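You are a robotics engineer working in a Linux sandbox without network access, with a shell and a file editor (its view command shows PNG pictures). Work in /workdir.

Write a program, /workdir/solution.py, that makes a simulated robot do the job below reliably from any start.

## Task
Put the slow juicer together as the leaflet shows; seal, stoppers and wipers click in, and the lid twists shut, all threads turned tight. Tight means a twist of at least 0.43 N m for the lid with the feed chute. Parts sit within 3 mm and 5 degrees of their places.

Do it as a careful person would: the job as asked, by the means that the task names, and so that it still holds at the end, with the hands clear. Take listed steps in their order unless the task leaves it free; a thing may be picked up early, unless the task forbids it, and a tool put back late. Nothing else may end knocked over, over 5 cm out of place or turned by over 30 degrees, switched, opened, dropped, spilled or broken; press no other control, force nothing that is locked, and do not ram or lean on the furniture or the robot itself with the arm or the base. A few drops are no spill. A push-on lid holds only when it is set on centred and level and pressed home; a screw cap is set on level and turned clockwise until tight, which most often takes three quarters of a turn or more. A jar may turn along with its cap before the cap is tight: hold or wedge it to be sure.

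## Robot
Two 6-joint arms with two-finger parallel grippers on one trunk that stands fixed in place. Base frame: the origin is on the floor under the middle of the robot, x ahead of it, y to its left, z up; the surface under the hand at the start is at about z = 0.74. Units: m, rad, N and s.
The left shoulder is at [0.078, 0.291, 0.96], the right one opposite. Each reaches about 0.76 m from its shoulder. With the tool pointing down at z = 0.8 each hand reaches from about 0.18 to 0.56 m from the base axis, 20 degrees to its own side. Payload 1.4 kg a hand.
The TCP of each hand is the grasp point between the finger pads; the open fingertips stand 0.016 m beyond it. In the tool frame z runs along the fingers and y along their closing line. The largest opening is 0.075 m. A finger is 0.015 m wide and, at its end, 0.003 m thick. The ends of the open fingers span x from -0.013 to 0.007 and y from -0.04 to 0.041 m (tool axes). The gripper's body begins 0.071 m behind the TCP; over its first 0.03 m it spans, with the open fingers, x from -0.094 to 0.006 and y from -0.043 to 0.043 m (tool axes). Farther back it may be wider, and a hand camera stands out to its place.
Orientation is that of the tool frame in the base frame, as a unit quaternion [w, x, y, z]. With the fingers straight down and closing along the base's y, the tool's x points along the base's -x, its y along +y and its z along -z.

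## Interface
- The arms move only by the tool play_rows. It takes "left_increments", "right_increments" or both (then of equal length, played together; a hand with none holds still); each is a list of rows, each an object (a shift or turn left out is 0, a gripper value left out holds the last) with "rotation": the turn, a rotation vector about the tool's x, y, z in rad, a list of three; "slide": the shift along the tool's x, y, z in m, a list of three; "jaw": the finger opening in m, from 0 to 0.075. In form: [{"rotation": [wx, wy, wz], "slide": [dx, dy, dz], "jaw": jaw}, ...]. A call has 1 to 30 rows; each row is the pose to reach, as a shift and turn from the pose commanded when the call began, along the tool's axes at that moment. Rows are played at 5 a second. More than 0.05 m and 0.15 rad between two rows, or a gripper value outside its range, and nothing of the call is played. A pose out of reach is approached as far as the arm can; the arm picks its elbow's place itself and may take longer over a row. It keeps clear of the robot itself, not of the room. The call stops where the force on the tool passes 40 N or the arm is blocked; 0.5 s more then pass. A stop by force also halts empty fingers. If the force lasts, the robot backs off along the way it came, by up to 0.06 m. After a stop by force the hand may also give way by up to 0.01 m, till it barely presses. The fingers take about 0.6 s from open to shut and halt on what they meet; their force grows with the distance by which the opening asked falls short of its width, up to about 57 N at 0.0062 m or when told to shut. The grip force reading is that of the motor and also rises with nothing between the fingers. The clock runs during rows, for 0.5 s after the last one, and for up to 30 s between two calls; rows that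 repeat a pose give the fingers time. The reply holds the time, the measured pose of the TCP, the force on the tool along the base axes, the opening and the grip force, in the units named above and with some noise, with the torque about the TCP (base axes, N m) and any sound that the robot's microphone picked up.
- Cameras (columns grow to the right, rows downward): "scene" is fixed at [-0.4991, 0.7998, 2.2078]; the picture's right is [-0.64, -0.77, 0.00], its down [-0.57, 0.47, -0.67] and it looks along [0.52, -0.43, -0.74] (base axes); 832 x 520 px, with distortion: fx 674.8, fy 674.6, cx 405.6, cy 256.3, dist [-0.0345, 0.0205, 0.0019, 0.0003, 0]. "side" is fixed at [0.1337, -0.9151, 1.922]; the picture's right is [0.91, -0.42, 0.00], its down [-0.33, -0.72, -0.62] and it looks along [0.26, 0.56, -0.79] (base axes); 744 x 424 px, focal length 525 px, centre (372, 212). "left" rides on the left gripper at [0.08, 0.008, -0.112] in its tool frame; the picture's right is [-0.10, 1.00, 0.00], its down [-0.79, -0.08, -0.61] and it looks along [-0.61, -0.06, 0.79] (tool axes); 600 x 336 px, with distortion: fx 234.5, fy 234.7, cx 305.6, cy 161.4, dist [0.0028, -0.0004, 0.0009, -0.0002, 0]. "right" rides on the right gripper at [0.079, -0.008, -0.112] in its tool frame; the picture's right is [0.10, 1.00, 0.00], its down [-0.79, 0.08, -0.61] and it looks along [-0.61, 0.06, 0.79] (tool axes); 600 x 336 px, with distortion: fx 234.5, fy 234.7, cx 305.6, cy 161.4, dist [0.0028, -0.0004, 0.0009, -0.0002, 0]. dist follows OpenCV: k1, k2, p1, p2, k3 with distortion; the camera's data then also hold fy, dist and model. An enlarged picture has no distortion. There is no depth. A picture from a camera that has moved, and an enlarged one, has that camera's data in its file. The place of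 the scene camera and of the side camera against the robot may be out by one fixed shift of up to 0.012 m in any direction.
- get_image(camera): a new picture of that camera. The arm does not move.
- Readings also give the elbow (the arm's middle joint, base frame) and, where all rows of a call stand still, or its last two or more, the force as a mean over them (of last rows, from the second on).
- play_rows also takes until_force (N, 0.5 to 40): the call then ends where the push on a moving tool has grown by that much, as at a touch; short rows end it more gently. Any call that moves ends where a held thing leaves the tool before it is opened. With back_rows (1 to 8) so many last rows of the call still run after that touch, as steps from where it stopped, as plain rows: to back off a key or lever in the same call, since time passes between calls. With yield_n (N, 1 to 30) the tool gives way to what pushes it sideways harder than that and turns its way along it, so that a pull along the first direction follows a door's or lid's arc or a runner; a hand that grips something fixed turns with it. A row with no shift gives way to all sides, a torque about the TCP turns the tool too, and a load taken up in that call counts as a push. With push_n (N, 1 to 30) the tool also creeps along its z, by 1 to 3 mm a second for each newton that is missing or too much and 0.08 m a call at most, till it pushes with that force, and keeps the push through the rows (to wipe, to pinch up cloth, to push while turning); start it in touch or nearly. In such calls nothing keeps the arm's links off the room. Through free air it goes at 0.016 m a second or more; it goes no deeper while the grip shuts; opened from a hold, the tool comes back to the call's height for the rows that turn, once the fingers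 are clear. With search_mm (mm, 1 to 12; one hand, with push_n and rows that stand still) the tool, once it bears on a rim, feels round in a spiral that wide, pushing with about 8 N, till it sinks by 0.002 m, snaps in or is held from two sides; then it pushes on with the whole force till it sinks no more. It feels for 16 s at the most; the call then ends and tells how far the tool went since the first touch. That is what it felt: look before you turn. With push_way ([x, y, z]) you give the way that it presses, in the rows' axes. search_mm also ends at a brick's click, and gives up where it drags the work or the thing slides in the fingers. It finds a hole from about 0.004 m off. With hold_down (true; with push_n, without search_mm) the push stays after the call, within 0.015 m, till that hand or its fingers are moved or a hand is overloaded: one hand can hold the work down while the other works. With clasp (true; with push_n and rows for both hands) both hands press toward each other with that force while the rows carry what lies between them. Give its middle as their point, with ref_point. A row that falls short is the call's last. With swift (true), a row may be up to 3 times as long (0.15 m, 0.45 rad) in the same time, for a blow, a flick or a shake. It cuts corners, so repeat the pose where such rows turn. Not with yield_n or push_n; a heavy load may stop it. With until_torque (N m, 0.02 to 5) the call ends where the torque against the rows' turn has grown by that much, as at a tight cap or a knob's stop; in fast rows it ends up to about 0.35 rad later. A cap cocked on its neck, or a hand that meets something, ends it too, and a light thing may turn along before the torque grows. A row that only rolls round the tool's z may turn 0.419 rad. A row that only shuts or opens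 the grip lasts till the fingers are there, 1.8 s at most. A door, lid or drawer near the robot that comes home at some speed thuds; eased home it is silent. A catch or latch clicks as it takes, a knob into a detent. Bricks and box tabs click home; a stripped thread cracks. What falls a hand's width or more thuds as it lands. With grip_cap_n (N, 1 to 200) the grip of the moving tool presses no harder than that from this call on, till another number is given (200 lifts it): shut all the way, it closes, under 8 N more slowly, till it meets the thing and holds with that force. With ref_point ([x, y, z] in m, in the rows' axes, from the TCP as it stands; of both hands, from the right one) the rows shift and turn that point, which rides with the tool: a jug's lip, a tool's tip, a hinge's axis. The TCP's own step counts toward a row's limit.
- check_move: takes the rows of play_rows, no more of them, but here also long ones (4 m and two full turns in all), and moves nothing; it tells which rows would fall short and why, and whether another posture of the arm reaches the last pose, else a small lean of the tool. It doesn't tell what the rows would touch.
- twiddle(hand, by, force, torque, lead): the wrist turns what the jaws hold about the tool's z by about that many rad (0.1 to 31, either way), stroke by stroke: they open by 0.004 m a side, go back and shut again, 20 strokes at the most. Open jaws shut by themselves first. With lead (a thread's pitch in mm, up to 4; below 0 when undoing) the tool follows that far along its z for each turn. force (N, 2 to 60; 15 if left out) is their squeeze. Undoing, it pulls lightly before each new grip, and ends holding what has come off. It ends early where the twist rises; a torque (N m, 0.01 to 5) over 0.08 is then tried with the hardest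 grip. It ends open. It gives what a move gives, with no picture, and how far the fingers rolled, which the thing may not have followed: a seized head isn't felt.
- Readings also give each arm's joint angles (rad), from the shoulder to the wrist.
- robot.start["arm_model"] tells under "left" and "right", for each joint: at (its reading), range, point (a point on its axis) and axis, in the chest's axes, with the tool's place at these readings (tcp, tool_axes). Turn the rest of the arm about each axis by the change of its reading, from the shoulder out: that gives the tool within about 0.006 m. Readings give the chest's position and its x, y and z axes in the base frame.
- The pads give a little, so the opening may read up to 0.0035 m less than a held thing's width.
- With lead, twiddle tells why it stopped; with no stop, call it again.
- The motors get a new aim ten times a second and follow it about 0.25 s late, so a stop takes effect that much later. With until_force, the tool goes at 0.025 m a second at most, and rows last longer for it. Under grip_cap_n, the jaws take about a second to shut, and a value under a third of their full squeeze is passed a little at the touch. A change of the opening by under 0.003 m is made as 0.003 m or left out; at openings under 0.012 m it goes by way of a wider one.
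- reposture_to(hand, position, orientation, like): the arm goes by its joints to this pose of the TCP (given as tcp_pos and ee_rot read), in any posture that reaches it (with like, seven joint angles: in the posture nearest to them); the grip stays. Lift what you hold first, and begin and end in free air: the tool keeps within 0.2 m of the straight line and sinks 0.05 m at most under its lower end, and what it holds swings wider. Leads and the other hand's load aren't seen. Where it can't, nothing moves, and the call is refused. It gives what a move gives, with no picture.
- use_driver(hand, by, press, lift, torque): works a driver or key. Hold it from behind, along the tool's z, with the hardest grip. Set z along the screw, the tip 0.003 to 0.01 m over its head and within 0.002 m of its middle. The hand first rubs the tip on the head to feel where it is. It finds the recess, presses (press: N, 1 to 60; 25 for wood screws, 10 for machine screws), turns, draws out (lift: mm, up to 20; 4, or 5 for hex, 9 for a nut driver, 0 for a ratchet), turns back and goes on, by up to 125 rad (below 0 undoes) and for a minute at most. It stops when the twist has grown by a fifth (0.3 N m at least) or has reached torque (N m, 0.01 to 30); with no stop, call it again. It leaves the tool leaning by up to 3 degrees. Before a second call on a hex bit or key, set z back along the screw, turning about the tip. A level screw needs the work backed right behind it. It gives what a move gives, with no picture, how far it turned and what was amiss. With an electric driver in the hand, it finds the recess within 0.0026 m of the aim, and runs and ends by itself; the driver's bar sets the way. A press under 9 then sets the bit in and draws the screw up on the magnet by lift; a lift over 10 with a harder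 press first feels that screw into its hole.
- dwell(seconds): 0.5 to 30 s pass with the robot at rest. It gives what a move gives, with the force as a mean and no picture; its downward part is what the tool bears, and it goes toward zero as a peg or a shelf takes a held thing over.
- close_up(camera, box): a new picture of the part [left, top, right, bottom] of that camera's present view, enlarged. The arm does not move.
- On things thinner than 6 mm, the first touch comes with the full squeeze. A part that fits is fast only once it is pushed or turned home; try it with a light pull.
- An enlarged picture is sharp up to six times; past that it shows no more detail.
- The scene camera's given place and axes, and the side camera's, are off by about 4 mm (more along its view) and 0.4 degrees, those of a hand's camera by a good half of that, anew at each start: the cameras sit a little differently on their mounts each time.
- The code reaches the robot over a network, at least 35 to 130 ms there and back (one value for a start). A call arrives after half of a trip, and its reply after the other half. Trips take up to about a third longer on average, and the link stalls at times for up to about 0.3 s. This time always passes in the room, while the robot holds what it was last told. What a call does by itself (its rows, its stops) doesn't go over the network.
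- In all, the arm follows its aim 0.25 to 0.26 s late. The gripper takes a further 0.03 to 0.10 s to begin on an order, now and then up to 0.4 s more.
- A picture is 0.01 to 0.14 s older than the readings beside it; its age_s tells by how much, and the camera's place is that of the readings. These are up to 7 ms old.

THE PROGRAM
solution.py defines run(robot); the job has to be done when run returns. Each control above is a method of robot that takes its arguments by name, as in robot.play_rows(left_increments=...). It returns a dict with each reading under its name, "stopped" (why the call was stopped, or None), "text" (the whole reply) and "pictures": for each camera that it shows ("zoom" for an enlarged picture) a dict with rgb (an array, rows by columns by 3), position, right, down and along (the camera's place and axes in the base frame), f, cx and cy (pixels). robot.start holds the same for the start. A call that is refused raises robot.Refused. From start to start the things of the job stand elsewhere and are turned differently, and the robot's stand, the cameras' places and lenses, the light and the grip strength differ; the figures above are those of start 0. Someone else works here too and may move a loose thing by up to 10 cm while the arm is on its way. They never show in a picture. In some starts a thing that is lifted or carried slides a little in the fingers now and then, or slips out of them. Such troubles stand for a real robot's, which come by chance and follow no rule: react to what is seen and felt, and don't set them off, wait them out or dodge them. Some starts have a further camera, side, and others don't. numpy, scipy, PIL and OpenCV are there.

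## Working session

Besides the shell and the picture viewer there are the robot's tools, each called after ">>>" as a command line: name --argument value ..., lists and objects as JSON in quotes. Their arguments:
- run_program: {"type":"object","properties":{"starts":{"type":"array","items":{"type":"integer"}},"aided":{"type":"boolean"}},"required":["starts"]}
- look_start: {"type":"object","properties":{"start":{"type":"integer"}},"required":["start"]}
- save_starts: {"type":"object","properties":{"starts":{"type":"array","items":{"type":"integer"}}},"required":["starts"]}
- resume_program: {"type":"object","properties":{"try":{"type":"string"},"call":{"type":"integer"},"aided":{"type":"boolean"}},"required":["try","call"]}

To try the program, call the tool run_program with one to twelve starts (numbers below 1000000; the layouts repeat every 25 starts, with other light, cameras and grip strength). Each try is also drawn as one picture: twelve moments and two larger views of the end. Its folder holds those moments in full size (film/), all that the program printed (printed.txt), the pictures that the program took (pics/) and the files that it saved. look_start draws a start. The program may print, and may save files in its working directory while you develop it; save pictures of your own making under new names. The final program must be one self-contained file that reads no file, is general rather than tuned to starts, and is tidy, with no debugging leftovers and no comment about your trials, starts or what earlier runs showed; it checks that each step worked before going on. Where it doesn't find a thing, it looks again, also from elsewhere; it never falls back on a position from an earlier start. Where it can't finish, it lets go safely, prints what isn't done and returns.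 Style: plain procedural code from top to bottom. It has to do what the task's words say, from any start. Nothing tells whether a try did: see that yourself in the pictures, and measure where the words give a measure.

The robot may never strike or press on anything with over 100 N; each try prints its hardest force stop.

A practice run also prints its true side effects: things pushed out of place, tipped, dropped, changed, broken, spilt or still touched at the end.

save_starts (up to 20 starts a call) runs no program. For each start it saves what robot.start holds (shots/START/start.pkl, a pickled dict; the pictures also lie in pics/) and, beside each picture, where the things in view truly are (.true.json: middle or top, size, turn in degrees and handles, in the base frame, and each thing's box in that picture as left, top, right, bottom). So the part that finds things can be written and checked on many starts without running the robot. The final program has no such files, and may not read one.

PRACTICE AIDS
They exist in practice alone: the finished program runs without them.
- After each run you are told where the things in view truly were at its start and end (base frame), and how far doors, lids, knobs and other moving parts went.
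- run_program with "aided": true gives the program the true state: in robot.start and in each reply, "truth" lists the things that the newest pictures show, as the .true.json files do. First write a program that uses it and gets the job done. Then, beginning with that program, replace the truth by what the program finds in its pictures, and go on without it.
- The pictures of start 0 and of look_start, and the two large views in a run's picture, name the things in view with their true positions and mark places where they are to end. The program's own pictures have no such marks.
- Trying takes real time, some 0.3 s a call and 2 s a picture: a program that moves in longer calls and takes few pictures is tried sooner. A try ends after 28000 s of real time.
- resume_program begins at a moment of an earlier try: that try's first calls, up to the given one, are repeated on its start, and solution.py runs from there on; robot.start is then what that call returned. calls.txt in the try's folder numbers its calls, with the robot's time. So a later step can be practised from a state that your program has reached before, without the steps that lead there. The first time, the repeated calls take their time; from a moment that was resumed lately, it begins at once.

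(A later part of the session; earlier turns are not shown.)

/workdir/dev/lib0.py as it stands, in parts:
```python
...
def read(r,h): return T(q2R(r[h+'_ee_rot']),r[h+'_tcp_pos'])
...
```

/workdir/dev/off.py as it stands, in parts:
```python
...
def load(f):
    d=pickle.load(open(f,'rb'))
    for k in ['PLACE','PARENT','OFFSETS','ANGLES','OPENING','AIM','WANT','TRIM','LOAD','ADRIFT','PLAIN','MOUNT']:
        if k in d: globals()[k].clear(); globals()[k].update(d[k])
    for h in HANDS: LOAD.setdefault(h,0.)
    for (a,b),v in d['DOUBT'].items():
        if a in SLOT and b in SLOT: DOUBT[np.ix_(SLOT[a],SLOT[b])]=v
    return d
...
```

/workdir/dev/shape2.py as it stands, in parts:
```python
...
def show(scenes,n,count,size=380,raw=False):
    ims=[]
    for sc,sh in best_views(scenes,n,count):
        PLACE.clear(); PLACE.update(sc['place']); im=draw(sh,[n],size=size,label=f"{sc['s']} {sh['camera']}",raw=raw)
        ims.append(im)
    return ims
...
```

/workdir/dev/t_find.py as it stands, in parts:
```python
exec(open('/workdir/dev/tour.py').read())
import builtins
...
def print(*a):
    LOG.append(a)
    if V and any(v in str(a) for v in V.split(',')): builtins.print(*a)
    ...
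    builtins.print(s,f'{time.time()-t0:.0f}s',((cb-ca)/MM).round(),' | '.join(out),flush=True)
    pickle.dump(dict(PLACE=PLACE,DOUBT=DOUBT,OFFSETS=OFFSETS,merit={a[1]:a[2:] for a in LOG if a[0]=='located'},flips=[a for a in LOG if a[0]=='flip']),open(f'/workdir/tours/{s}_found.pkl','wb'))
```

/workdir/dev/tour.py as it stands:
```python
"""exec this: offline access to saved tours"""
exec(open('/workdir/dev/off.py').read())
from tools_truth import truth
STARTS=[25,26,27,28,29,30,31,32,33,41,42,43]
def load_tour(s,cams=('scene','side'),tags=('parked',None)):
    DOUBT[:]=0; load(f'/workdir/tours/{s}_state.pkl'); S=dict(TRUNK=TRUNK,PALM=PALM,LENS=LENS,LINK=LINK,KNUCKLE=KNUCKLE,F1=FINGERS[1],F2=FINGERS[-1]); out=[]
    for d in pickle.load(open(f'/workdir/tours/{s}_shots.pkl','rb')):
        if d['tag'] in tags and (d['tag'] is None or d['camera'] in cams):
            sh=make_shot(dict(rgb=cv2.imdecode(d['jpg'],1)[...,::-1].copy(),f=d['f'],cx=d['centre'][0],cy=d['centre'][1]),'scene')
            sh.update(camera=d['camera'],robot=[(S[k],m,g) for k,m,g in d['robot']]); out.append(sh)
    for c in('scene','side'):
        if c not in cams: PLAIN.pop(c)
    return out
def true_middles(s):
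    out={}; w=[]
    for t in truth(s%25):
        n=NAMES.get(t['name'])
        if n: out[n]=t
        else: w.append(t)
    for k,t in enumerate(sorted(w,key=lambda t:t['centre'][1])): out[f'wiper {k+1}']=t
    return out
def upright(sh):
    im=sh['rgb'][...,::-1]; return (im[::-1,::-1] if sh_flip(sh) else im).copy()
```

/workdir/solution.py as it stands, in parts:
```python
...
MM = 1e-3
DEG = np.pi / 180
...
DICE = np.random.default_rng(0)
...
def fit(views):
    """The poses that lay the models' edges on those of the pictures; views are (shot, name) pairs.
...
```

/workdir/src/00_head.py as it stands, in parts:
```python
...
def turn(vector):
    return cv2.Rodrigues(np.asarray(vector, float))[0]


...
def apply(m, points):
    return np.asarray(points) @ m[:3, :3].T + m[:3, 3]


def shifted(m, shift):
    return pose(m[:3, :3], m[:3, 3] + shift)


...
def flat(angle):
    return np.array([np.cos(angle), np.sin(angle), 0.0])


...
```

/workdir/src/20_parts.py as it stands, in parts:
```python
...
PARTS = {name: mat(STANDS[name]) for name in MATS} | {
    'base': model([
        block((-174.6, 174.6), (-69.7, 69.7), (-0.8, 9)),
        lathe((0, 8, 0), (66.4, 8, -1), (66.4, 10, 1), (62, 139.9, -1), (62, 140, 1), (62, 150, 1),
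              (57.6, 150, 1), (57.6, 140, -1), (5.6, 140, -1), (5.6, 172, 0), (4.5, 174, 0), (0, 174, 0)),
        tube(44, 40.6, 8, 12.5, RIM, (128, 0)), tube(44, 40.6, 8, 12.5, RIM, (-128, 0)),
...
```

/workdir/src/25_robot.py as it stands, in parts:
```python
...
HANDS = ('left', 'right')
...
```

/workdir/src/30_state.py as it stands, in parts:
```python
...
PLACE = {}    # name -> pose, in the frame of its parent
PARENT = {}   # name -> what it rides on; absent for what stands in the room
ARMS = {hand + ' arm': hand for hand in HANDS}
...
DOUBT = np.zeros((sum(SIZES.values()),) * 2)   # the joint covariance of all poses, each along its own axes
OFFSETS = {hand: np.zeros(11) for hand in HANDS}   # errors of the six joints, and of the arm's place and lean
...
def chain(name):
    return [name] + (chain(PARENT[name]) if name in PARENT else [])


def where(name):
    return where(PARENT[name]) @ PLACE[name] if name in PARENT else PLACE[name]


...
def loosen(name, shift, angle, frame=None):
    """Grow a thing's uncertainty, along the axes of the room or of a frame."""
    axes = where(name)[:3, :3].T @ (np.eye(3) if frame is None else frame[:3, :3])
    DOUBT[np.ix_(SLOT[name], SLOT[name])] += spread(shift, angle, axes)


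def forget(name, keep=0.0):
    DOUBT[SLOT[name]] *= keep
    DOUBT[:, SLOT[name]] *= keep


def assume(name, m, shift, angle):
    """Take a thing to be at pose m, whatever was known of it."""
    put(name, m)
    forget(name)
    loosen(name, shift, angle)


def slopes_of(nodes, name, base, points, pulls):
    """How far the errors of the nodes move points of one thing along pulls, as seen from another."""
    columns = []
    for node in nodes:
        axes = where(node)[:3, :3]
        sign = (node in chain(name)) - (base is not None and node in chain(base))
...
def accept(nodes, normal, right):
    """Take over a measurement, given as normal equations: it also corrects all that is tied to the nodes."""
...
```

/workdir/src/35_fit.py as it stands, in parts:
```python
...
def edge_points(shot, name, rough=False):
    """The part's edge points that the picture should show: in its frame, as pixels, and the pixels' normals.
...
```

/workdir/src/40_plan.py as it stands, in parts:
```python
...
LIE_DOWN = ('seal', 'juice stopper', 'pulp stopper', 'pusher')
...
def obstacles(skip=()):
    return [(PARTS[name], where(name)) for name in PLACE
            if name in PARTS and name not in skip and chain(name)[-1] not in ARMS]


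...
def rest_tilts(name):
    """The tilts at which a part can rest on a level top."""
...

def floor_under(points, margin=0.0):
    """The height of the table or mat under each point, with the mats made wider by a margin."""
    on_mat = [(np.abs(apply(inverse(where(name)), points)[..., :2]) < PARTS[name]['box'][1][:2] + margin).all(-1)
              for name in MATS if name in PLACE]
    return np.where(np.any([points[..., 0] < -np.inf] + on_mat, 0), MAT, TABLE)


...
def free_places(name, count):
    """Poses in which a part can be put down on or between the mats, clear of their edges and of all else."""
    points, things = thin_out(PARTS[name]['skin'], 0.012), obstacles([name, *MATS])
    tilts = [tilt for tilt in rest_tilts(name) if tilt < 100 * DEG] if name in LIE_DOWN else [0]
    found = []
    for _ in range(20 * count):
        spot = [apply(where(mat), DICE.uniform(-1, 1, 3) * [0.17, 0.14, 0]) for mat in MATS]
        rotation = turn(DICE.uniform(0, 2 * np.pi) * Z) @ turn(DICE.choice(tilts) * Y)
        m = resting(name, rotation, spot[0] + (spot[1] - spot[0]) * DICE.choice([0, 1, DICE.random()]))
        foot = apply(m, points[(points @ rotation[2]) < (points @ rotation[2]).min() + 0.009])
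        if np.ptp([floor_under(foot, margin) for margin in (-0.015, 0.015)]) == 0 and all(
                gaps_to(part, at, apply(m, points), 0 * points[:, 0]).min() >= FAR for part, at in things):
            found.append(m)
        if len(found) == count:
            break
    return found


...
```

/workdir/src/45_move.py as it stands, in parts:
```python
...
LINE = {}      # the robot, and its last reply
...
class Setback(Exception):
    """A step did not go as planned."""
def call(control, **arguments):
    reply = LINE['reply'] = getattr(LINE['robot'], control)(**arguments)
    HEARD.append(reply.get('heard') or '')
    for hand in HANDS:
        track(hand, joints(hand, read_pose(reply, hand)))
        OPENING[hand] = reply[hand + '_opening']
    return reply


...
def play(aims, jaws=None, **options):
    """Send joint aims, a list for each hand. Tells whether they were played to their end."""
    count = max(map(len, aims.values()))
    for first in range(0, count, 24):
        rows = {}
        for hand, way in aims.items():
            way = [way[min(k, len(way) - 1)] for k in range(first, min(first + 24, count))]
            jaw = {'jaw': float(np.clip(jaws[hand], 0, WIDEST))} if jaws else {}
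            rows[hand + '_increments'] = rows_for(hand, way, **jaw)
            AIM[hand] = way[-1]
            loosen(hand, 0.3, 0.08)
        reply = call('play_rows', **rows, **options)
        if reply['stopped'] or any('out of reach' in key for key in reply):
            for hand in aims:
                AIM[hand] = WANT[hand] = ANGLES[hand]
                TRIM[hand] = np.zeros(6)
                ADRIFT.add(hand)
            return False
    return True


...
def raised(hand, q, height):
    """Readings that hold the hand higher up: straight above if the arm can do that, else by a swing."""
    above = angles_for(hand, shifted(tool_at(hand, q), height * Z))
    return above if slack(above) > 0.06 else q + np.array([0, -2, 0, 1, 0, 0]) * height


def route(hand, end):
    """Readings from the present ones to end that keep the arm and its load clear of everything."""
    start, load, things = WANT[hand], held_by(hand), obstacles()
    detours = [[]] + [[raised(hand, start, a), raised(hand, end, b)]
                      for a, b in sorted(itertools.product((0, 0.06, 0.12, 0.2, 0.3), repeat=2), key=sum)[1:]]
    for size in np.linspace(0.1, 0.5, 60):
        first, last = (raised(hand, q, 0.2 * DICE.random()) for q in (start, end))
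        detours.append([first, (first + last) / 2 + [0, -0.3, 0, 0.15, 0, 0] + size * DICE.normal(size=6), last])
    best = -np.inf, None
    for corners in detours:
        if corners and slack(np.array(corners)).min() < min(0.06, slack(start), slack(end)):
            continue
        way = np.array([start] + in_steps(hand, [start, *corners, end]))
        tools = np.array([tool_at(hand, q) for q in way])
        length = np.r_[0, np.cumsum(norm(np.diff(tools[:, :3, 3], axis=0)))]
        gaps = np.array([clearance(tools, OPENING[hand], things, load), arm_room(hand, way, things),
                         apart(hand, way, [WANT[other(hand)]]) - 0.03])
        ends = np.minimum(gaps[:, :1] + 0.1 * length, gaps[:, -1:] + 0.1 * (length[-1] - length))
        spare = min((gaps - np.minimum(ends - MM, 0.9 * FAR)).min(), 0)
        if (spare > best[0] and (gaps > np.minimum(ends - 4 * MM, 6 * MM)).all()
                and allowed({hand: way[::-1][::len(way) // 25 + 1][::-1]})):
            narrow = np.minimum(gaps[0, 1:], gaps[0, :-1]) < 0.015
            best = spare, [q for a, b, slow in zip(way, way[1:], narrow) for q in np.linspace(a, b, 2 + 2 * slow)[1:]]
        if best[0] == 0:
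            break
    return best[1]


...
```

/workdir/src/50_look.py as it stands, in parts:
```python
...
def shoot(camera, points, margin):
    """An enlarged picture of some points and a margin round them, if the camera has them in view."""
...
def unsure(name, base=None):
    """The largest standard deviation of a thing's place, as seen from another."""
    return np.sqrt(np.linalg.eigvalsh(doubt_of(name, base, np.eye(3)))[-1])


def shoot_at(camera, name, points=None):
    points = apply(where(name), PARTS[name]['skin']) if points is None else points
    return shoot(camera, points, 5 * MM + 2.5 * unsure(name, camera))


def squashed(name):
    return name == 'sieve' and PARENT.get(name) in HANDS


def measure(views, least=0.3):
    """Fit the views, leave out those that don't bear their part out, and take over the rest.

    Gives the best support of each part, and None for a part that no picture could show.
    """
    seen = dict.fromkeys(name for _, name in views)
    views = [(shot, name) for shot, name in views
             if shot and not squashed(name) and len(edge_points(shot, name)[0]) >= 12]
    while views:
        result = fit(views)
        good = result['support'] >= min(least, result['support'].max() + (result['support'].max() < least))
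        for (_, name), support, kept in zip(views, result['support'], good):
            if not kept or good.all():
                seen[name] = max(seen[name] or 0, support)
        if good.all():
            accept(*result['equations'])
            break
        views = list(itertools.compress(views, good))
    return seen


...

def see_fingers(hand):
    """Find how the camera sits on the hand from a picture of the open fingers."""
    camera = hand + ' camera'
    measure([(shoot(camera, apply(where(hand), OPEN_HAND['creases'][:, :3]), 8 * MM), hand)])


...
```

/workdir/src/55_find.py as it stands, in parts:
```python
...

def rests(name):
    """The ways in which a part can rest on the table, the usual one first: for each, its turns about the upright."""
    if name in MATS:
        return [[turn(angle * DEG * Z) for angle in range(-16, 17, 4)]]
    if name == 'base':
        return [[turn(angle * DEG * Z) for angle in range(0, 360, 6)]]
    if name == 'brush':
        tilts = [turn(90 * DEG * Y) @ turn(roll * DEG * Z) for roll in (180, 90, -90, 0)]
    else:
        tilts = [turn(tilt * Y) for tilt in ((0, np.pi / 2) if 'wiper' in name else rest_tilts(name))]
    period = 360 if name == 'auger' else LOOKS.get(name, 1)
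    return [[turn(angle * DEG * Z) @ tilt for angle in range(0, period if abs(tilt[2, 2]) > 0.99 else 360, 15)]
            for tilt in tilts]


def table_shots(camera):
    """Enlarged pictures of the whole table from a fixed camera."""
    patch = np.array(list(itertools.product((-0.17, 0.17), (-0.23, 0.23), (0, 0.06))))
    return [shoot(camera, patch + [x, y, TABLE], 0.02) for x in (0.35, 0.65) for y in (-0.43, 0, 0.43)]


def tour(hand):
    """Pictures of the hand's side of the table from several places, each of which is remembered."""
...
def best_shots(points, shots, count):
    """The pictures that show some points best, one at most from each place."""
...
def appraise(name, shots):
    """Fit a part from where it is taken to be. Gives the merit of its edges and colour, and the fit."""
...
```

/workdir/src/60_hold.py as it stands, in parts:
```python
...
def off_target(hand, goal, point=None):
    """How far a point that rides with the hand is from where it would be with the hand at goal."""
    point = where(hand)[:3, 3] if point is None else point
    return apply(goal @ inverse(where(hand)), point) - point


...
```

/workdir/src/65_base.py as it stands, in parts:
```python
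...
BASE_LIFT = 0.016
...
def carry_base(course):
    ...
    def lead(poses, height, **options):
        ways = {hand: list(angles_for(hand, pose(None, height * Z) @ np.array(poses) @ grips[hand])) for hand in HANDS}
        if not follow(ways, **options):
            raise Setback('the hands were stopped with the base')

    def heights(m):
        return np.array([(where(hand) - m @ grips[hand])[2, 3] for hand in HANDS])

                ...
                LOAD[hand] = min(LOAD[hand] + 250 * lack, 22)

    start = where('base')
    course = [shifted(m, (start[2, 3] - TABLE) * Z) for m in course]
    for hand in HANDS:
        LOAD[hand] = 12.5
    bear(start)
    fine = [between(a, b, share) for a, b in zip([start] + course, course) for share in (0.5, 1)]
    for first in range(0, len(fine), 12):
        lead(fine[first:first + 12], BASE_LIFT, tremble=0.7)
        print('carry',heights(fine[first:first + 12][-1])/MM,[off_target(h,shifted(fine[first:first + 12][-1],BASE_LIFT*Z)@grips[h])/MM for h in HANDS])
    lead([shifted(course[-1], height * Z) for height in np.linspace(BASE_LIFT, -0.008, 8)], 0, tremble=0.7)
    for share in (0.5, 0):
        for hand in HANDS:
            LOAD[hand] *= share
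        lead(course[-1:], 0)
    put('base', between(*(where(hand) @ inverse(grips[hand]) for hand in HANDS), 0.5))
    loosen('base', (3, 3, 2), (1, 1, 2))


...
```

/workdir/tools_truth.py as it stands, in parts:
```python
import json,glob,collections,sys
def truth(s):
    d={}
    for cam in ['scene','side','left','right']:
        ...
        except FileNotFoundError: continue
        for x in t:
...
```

```bash
cd /workdir && cat > dev/t_moved.py <<'E'
exec(open('/workdir/dev/tour.py').read())
import builtins
R={}
rng=np.random.default_rng(0)
for s in map(int,sys.argv[1:]):
    shots=load_tour(s,('scene',)); d=pickle.load(open(f'tours/{s}_found.pkl','rb')); PLACE.update(d['PLACE']); DOUBT[:]=d['DOUBT']; OFFSETS.update(d['OFFSETS'])
    t0=time.time()
    for n in ('base',)+ORDER_OF_SEARCH:
        for rep in range(2):
            k=rng.integers(6); use=[x for x in shots if x['camera'] in('scene',f'left view {k}',f'right view {k}')]
            row=[]
            for dist in (0,0.01,0.02,0.04,0.08):
                m=PLACE[n]; D=DOUBT.copy(); PLACE[n]=shifted(m,dist*flat(rng.uniform(0,7))); loosen(n,(1,1,0.3),(0.3,0.3,1))
                ch=best_shots(apply(where(n),PAINTED[n]),use,2)
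                if ch and sum(len(edge_points(c,n)[0]) for c in ch)>30:
                    me,r=appraise(n,ch); row.append((me,r['support'].max()))
                else: row.append((np.nan,np.nan))
                PLACE[n]=m; DOUBT[:]=D
            R.setdefault(n,[]).append(row)
    print(s,time.time()-t0)
for n,a in R.items():
    a=np.array(a); print(f'{n:14s} merit min/med {np.nanmin(a[:,0,0]):.2f} {np.nanmedian(a[:,0,0]):.2f} moved med',np.nanmedian(a[:,1:,0],0),'max',np.nanmax(a[:,1:,0],0),f'| sup min {np.nanmin(a[:,0,1]):.2f} moved med',np.nanmedian(a[:,1:,1],0),'max',np.nanmax(a[:,1:,1],0))
E
python3 dev/t_moved.py 25 26 30 42 43 2>&1 | tail -19
```

```text
42 6.289740800857544
43 6.8163416385650635
base           merit min/med 0.62 0.69 moved med [0.38 0.26 0.19 0.17] max [0.48 0.33 0.24 0.21] | sup min 0.53 moved med [0.27 0.16 0.1  0.11] max [0.5  0.2  0.16 0.15]
sieve          merit min/med 0.84 0.98 moved med [0.36 0.25 0.13 0.11] max [0.63 0.35 0.16 0.18] | sup min 0.79 moved med [0.23 0.2  0.11 0.1 ] max [0.63 0.34 0.17 0.18]
cup            merit min/med 0.61 0.66 moved med [0.45 0.18 0.12 0.1 ] max [0.51 0.24 0.15 0.16] | sup min 0.57 moved med [0.42 0.11 0.08 0.11] max [0.56 0.25 0.16 0.17]
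strainer       merit min/med 0.64 0.73 moved med [0.31 0.21 0.16 0.12] max [0.42 0.27 0.21 0.18] | sup min 0.59 moved med [0.26 0.14 0.1  0.11] max [0.35 0.21 0.16 0.16]
funnel         merit min/med 0.42 0.59 moved med [0.32 0.21 0.17 0.12] max [0.45 0.25 0.24 0.16] | sup min 0.40 moved med [0.28 0.16 0.14 0.13] max [0.44 0.22 0.18 0.16]
auger          merit min/med 0.50 0.74 moved med [0.39 0.28 0.18 0.14] max [0.47 0.31 0.24 0.22] | sup min 0.36 moved med [0.28 0.19 0.15 0.14] max [0.39 0.26 0.24 0.19]
seal           merit min/med 0.85 0.96 moved med [0.35 0.23 0.17 0.1 ] max [0.75 0.35 0.23 0.18] | sup min 0.74 moved med [0.24 0.16 0.17 0.1 ] max [0.84 0.24 0.23 0.18]
juice stopper  merit min/med 0.81 0.95 moved med [0.33 0.15 0.12 0.12] max [0.43 0.35 0.22 0.15] | sup min 0.68 moved med [0.25 0.11 0.11 0.13] max [0.39 0.31 0.31 0.24]
pulp stopper   merit min/med 0.79 0.93 moved med [0.37 0.19 0.15 0.17] max [0.52 0.32 0.21 0.4 ] | sup min 0.66 moved med [0.28 0.14 0.14 0.15] max [0.55 0.29 0.26 0.38]
wiper 1        merit min/med 0.69 0.80 moved med [0.48 0.18 0.17 0.14] max [0.79 0.36 0.5  0.25] | sup min 0.62 moved med [0.56 0.23 0.18 0.17] max [0.81 0.35 0.6  0.39]
wiper 2        merit min/med 0.69 0.78 moved med [0.38 0.14 0.18 0.14] max [0.79 0.21 0.32 0.29] | sup min 0.64 moved med [0.39 0.14 0.27 0.16] max [0.76 0.34 0.45 0.32]
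brush          merit min/med 0.92 0.97 moved med [0.44 0.4  0.33 0.37] max [0.9  0.75 0.6  0.56] | sup min 0.76 moved med [0.45 0.39 0.34 0.37] max [0.8  0.62 0.53 0.56]
frame          merit min/med 0.64 0.72 moved med [0.38 0.26 0.18 0.17] max [0.46 0.32 0.24 0.2 ] | sup min 0.55 moved med [0.27 0.17 0.14 0.11] max [0.45 0.22 0.18 0.13]
pusher         merit min/med 0.66 0.72 moved med [0.31 0.21 0.16 0.09] max [0.52 0.3  0.21 0.18] | sup min 0.56 moved med [0.21 0.14 0.13 0.09] max [0.41 0.26 0.17 0.16]
beaker         merit min/med 0.45 0.57 moved med [0.44 0.23 0.18 0.16] max [0.65 0.31 0.22 0.21] | sup min 0.37 moved med [0.27 0.09 0.09 0.13] max [0.49 0.25 0.13 0.19]
drum           merit min/med 0.47 0.64 moved med [0.37 0.26 0.22 0.19] max [0.46 0.32 0.25 0.25] | sup min 0.34 moved med [0.22 0.13 0.11 0.09] max [0.31 0.17 0.13 0.15]
lid            merit min/med 0.58 0.69 moved med [0.38 0.24 0.19 0.16] max [0.69 0.26 0.22 0.19] | sup min 0.51 moved med [0.26 0.12 0.1  0.1 ] max [0.55 0.18 0.13 0.13]
```

```bash
cd /workdir && grep -h "width\|PART" runs/02[2-9]_start1/log.txt runs/03[0-3]_start1/log.txt | cut -c1-90 | awk '/PART/{n=$4" "$5} /width/{print n, $4,$5,$6,$7}' | sed 's/\(\.[0-9]\)[0-9]*/\1/g' | sort -u | head -40; grep -h '!!' runs/0[123]*/log.txt | cut -c1-220 | sed 's/^\[[0-9 ]*\]//' | sort | uniq -c | sort -rn | head -8; grep -h "SET\|PRESSED" runs/02[2-9]_start1/log.txt runs/03[0-3]_start1/log.txt | sed 's/\(\.[0-9][0-9]\)[0-9]*/\1/g; s/  */ /g' | cut -c1-120
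```

```text
auger right 15.6 15.1 52.2 
beaker right 2.5 2.9  
brush right 11.8 10.3  
cup right 2.5 3.5  
drum left 4.0 4.0  
frame left 2.5 1.4 52.4 
funnel right 2.7 2.9 52.4 
juice stopper 25.0 23.0 12.2 
lid right 44.8 45.0 52.4 
lid right 45.4   
pulp stopper 29.6 28.0 11.5 
pulp stopper k]}, width + 2
pulp stopper move['width'])   
pulp stopper width + 2 *
pusher right 27.8 26.3 52.2 
seal left 42.0 29.4  
seal left 42.0 38.9 13.0 
sieve right 10.0 6.1  
sieve right 10.0 6.5  
sieve right 11.6 7.6  
strainer left 4.0 3.5 51.7 
wiper 1 11.6 11.2 52.0 
wiper 2 11.6 11.2 52.3 
     32    !! close_up None [('1.98 times; it has an f, cx and cy of its own', '')]
      5    !! play_rows None [('heard', 'snap')]
      2    !! close_up None [('1.79 times; it has an f, cx and cy of its own', '')]
      1    !! play_rows None [('right hand out of reach, approached as far as the arm can', 'row 24 (row 24: the arm would meet the other arm; short by 0.014 m and 0.017 rad)')]
      1    !! play_rows None [('right hand out of reach, approached as far as the arm can', 'row 22 (row 22: the arm would meet the other arm; short by 0.005 m and 0.0 rad)')]
      1    !! play_rows None [('right hand out of reach, approached as far as the arm can', 'row 2 (row 2: the arm would meet the other arm; short by 0.004 m and 0.0 rad)')]
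      1    !! play_rows None [('right hand out of reach, approached as far as the arm can', 'row 1 (row 1: the arm would meet the other arm; short by 0.018 m and 0.07 rad)')]
      1    !! play_rows None [('left hand out of reach, approached as far as the arm can', 'row 3 (row 3: the arm would meet the other arm; short by 0.004 m and 0.017 rad)')]
[112 139] SET brush [ 1.08 -0.89 0.17] [ 0.22 0.85 -1.68]
[148 190] SET cup [ 0.13 -0.34 1.94] [ 0.15 -0.38 -0. ]
[223 317] SET beaker [ 1.07 -1.91 1.96] [-0.61 -0.02 0.16]
[257 367] SET sieve [-0.83 -1.19 0.21] [0.23 0.26 0.98]
[299 437] SET drum [-1.72 0.25 -1.03] [-0.1 0.22 0. ]
[335 490] SET seal [ 0.94 -0.47 1.39] [-0.42 -0.38 0.05]
[367 532] PRESSED seal [ 0.52 -0.41 -0.18] [-2.01 -0. 90.14]
[400 583] SET juice stopper [-1.52 1.12 1.3 ] [ 0.07 0.22 -0.21]
[445 657] SET pulp stopper [ 0.14 -0.76 1.87] [ 0.08 0.65 -0.04] 0.86 True
[471 695] PRESSED juice stopper [0.38 0.26 0.56] [ 1.92 -1.35 -90.46]
[473 695] PRESSED pulp stopper [-0.58 0.03 0.59] [ -2.84 0.18 -170.09]
[510 746] SET frame [-0.96 -0.38 -0.16] [ 0.22 -0.06 0.05] 0.59 True
[547 800] SET wiper 1 [-3.2 -0.57 1.21] [ 0.11 3.12 -1.89] 0.51 True
[571 835] PRESSED wiper 1 [-2.27 0.32 -0.07] [ 4.1 -2.63 178.03]
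[620 914] SET wiper 2 [-0.53 0.23 1.05] [0.03 0.43 0.56] 0.89 True
[641 946] PRESSED wiper 2 [ 0.74 -0.53 -0.23] [-0.81 -1.03 -2.2 ]
[678 998] SET strainer [-0.54 -0.58 -0.02] [-0.02 -0. -0.03] 0.73 True
[719 1058] SET auger [-1.58 -0.78 0.31] [0.14 2.35 0.19] 0.63 True
[758 1112] SET lid [0.64 0.1 3.97] [ 0.1 -0.04 -0.06] 0.57 True
[842 1229] SET funnel [-1.29 -0.05 0.55] [-0.17 -0.09 -0.06] 0.75 True
[876 1280] SET pusher [ 0.36 -0.04 0.16] [ 0.05 0.03 -0.07] 0.68 True
```

```bash
cd /workdir && grep -h "turn \|STROKE\|LID" runs/032_start1/log.txt | sed 's/\(\.[0-9][0-9]\)[0-9]*/\1/g; s/  */ /g' | cut -c1-110 | tail -32; grep -h "push\|snap" runs/031_start1/log.txt | sed 's/\(\.[0-9]\)[0-9]*/\1/g; s/  */ /g; s/array//g' | cut -c1-170 | head -14
```

```text
[765 1121] STROKE left 119.99 [ 0.63 0.08 -0.77]
[777 1142] turn 0.1 z -0.7 w [-0.52 1.59 -4.78 -0.19] M -0.05 0
[778 1143] turn 4.4 z -0.9 w [-1.5 8.37 -9.19 -1.34] M -0.01 0
[779 1144] turn 8.8 z -0.9 w [-1.23 6.03 -7.74 -0.93] M 0.02 0
[780 1146] turn 13.0 z -1.0 w [-0.74 4.26 -6.66 -0.73] M 0.1 0
[781 1147] turn 17.4 z -1.4 w [-0.62 2.33 -5.33 -0.4 ] M 0.13 0
[782 1148] turn 21.5 z -1.7 w [ 0.17 2.48 -5.19 -0.48] M 0.08 0
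[783 1149] turn 25.8 z -1.9 w [ 0.54 0.64 -4.02 -0.22] M 0.07 0
[784 1151] turn 29.4 z -2.3 w [ 0.02 4.13 -6.04 -0.7 ] M 0.18 0
[785 1152] turn 32.9 z -2.2 w [ 0.47 3.25 -5.64 -0.63] M 0.17 0
[786 1153] turn 36.3 z -2.3 w [ 0.79 2.49 -5.05 -0.57] M 0.23 0
[787 1154] turn 39.4 z -2.3 w [ 2.18 0.38 -3.69 -0.49] M 0.24 0
[788 1156] turn 42.2 z -2.8 w [ 1.83 0.39 -3.38 -0.51] M 0.36 0
[789 1157] turn 44.8 z -2.6 w [-0.49 4.71 -6.94 -0.76] M 0.4 0
[790 1158] turn 47.7 z -2.9 w [ 0.81 1.45 -4.56 -0.52] M 0.34 0
[791 1159] turn 50.2 z -3.2 w [ 0.9 1.25 -4.64 -0.57] M 0.44 0
[792 1160] turn 52.8 z -3.3 w [ 1.69 0.07 -3.76 -0.51] M 0.41 0
[793 1162] turn 55.7 z -3.5 w [ 1.78 -0.35 -3.51 -0.45] M 0.39 0
[794 1163] turn 56.4 z -3.7 w [ 4.21 1.64 -3.54 -1.14] M 0.86 0
[795 1164] turn 56.8 z -3.4 w [-0.74 -1.48 -4.14 -0.52] M 0.59 0.75
[796 1165] turn 56.9 z -3.5 w [-0.43 -0.9 -4.05 -0.64] M 0.72 0.75
[797 1166] turn 56.9 z -3.4 w [-0.3 -0.65 -4.28 -0.68] M 0.64 0.75
[798 1168] turn 56.2 z -3.5 w [ 0.62 -0.46 -4.04 -0.13] M -0.03 0
[802 1169] LID True [-1.03 0.74 1.63] [ -0.05 -0.11 130.28]
[463 683] push 3 {'left': (([ 0.2, 1.1, -2.0]), [0.2, -1.3, 4.1]), 'right': (([-0.2, 0.8, 0.0]), [0.8, 0.1, 2.5])}
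[464 685] push 8 {'left': (([ 0.1, 0.5, -1.4]), [-1.8, 1.4, 7.7]), 'right': (([-0.2, 1.1, 0.6]), [0.7, -0.8, 7.7])}
[465 687] push 12 {'left': (([-0.1, 0.0, -0.8]), [-0.6, -0.7, 11.6]), 'right': (([0.1, 0.8, 1.6]), [0.5, -0.2, 11.3])}
[466 689] !! play_rows None [('heard', 'snap')]
[466 689] push 16 {'left': (([0.1, 0.5, 0.6]), [-0.9, 0.8, 13.9]), 'right': (([0.2, 1.0, 2.0]), [1.0, -0.7, 14.6])}
[467 691] !! play_rows None [('heard', 'snap')]
[467 691] push 20 {'left': (([0.3, 0.6, 1.0]), [0.5, -0.8, 18.5]), 'right': (([-0.0, 1.0, 3.3]), [-0.7, -0.5, 16.3])}
[468 694] push 3 {'left': (([-0.4, 0.7 , -1.1]), [-0.1, -0.2, 4.2]), 'right': (([-0.9, 1.1, 1.2]), [0.1, -0.8, 3.4])}
[565 828] push 3 {'right': (([-0.4, -0.2, -0.7]), [-0.7, -0.1, 3.3])}
[566 830] push 8 {'right': (([-0.5, 0.3, 0.5]), [-0.2, -0.1, 6.6])}
[567 831] !! play_rows None [('heard', 'snap')]
[567 831] push 12 {'right': (([1. , 0.5, 1.7]), [1.2, 0.7, 10.1])}
[568 833] push 3 {'right': (([ 0.0, -0.4, 0.3]), [-0.1, -0.7, 3.4])}
[635 939] push 3 {'left': (([ 0.3, 0.5, -1.4]), [0.1, -0.2, 3.4])}
```

```bash
cd /workdir && python3 - <<'E'
def sub(f,a,b,n=1):
    s=open(f).read(); assert s.count(a)>=1,(f,a); s=s.replace(a,b) if n==0 else s.replace(a,b,n); open(f,'w').write(s)
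# --- state
sub('src/30_state.py','''def assume(name, m, shift, angle):''','''def assume(name, m, shift, angle, frame=None):''')
sub('src/30_state.py','''    forget(name)
    loosen(name, shift, angle)
''','''    forget(name)
    loosen(name, shift, angle, frame)


def lose(name):
    """Give up what is known of a part's place."""
    PARENT.pop(name, None)
    PLACE.pop(name, None)
''')
# --- plan
sub('src/40_plan.py','''    return [(PARTS[name], where(name)) for name in PLACE
            if name in PARTS and name not in skip and chain(name)[-1] not in ARMS]''','''    """The parts that no hand holds, each with its pose; those to skip are left out with all that sits on them."""
    return [(PARTS[name], where(name)) for name in PLACE if name in PARTS and {*skip, *ARMS}.isdisjoint(chain(name))]''')
sub('src/40_plan.py','''    tilts = [tilt for tilt in rest_tilts(name) if tilt < 100 * DEG] if name in LIE_DOWN else [0]
''','''    tilts = [turns[0] for turns in rests(name)[:None if name in LIE_DOWN else 1] if turns[0][2, 2] > -0.2]
''')
sub('src/40_plan.py','''turn(DICE.choice(tilts) * Y)''','''DICE.choice(tilts)''')
s=open('src/55_find.py').read()
a=s.index('def rests('); b=s.index('def table_shots(')
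rests=s[a:b]; s=s[:a]+s[b:]; open('src/55_find.py','w').write(s)
sub('src/40_plan.py','def floor_under(',rests+'def floor_under(')
# --- move
sub('src/45_move.py','''    reply = LINE['reply'] = getattr(LINE['robot'], control)(**arguments)
''','''    try:
        reply = LINE['reply'] = getattr(LINE['robot'], control)(**arguments)
    except LINE['robot'].Refused as refusal:
        raise Setback(f'the robot refused a move: {refusal}') from refusal
''')
sub('src/45_move.py','''    for first in range(0, count, 24):''','''    for done in range(0, count, 24):''')
sub('src/45_move.py','''range(first, min(first + 24, count))''','''range(done, min(done + 24, count))''')
sub('src/45_move.py','''        first, last = (raised(hand, q, 0.2 * DICE.random()) for q in (start, end))
        detours.append([first, (first + last) / 2 + [0, -0.3, 0, 0.15, 0, 0] + size * DICE.normal(size=6), last])''','''        a, b = (raised(hand, q, 0.2 * DICE.random()) for q in (start, end))
        detours.append([a, (a + b) / 2 + [0, -0.3, 0, 0.15, 0, 0] + size * DICE.normal(size=6), b])''')
sub('src/65_base.py','''    for first in range(0, len(fine), 12):
        lead(fine[first:first + 12], BASE_LIFT, tremble=0.7)
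        print('carry',heights(fine[first:first + 12][-1])/MM,[off_target(h,shifted(fine[first:first + 12][-1],BASE_LIFT*Z)@grips[h])/MM for h in HANDS])
''','''    for k in range(0, len(fine), 12):
        lead(fine[k:k + 12], BASE_LIFT, tremble=0.7)
        print('carry',heights(fine[k:k + 12][-1])/MM,[off_target(h,shifted(fine[k:k + 12][-1],BASE_LIFT*Z)@grips[h])/MM for h in HANDS])
''')
# --- look
s=open('src/50_look.py').read()
a=s.index('def measure('); b=s.index('def see_fingers(')
s=s[:a]+'''def usable(views):
    return [(shot, name) for shot, name in views
            if shot and not squashed(name) and len(edge_points(shot, name)[0]) >= 12]


def allow_jolt(views, name, *looseness):
    """Loosen a part that may have slid or been pushed, if the views then fit it clearly better."""
    def support():
        result = fit(views)
        return np.average(result['support'][own], weights=result['count'][own] + 1)

    views = usable(views)
    own = np.array([seen == name for _, seen in views])
    if own.any():
        kept, firm = DOUBT.copy(), support()
        loosen(name, *looseness)
        loose = support()
        print('  jolt', name, round(firm, 2), round(loose, 2), 'JOLTED' * int(loose >= firm + 0.05))
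        if loose < firm + 0.05:
            DOUBT[:] = kept


def measure(views, least=0.3):
    """Fit the views, leave out those that don't bear their part out, and take over the rest.

    Gives the best support of each part, and None for a part that no picture could show.
    """
    seen = dict.fromkeys(name for _, name in views)
    views = usable(views)
    while views:
        result = fit(views)
        good = result['support'] >= min(least, result['support'].max() + (result['support'].max() < least))
        for (_, name), support, kept in zip(views, result['support'], good):
            if not kept or good.all():
                seen[name] = max(seen[name] or 0, support)
        if good.all():
            accept(*result['equations'])
            break
        views = list(itertools.compress(views, good))
    return seen


def missing(support):
    return support is not None and support < 0.25


def look(names, cameras, points=None, jolt=None):
    """Measure parts in pictures of the first one, or of the given points; gives the first one's support.

    Jolt is by how much the first part may have been moved unnoticed.
    """
    shots = [shoot_at(camera, names[0], points) for camera in cameras]
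    views = [(shot, name) for shot in shots for name in names]
    if jolt:
        allow_jolt(views, names[0], *jolt)
    return measure(views)[names[0]]


'''+s[b:]
s=s.replace("return shoot(camera, points, 5 * MM + 2.5 * unsure(name, camera))","return shoot(camera, points, 8 * MM + 2.5 * unsure(name, camera))")
open('src/50_look.py','w').write(s)
E
grep -n "look(" src/*.py dev/harness.py | cut -c1-170
```

```text
src/50_look.py:116:def look(names, cameras, points=None, jolt=None):
src/60_hold.py:78:    if missing(look([name], eyes(hand))[name]):
src/60_hold.py:95:    if missing(look([name], eyes(hand))[name]):
src/60_hold.py:101:    look([name], eyes(hand))
src/65_base.py:125:        look(['base'], fixed_cameras() + eyes('left') + eyes('right'))
src/70_seat.py:37:    return look([name, parent], cameras, points)[name]
dev/harness.py:75:    look(['base'],fixed_cameras())
dev/harness.py:99:            look(names,eyes(h))
```

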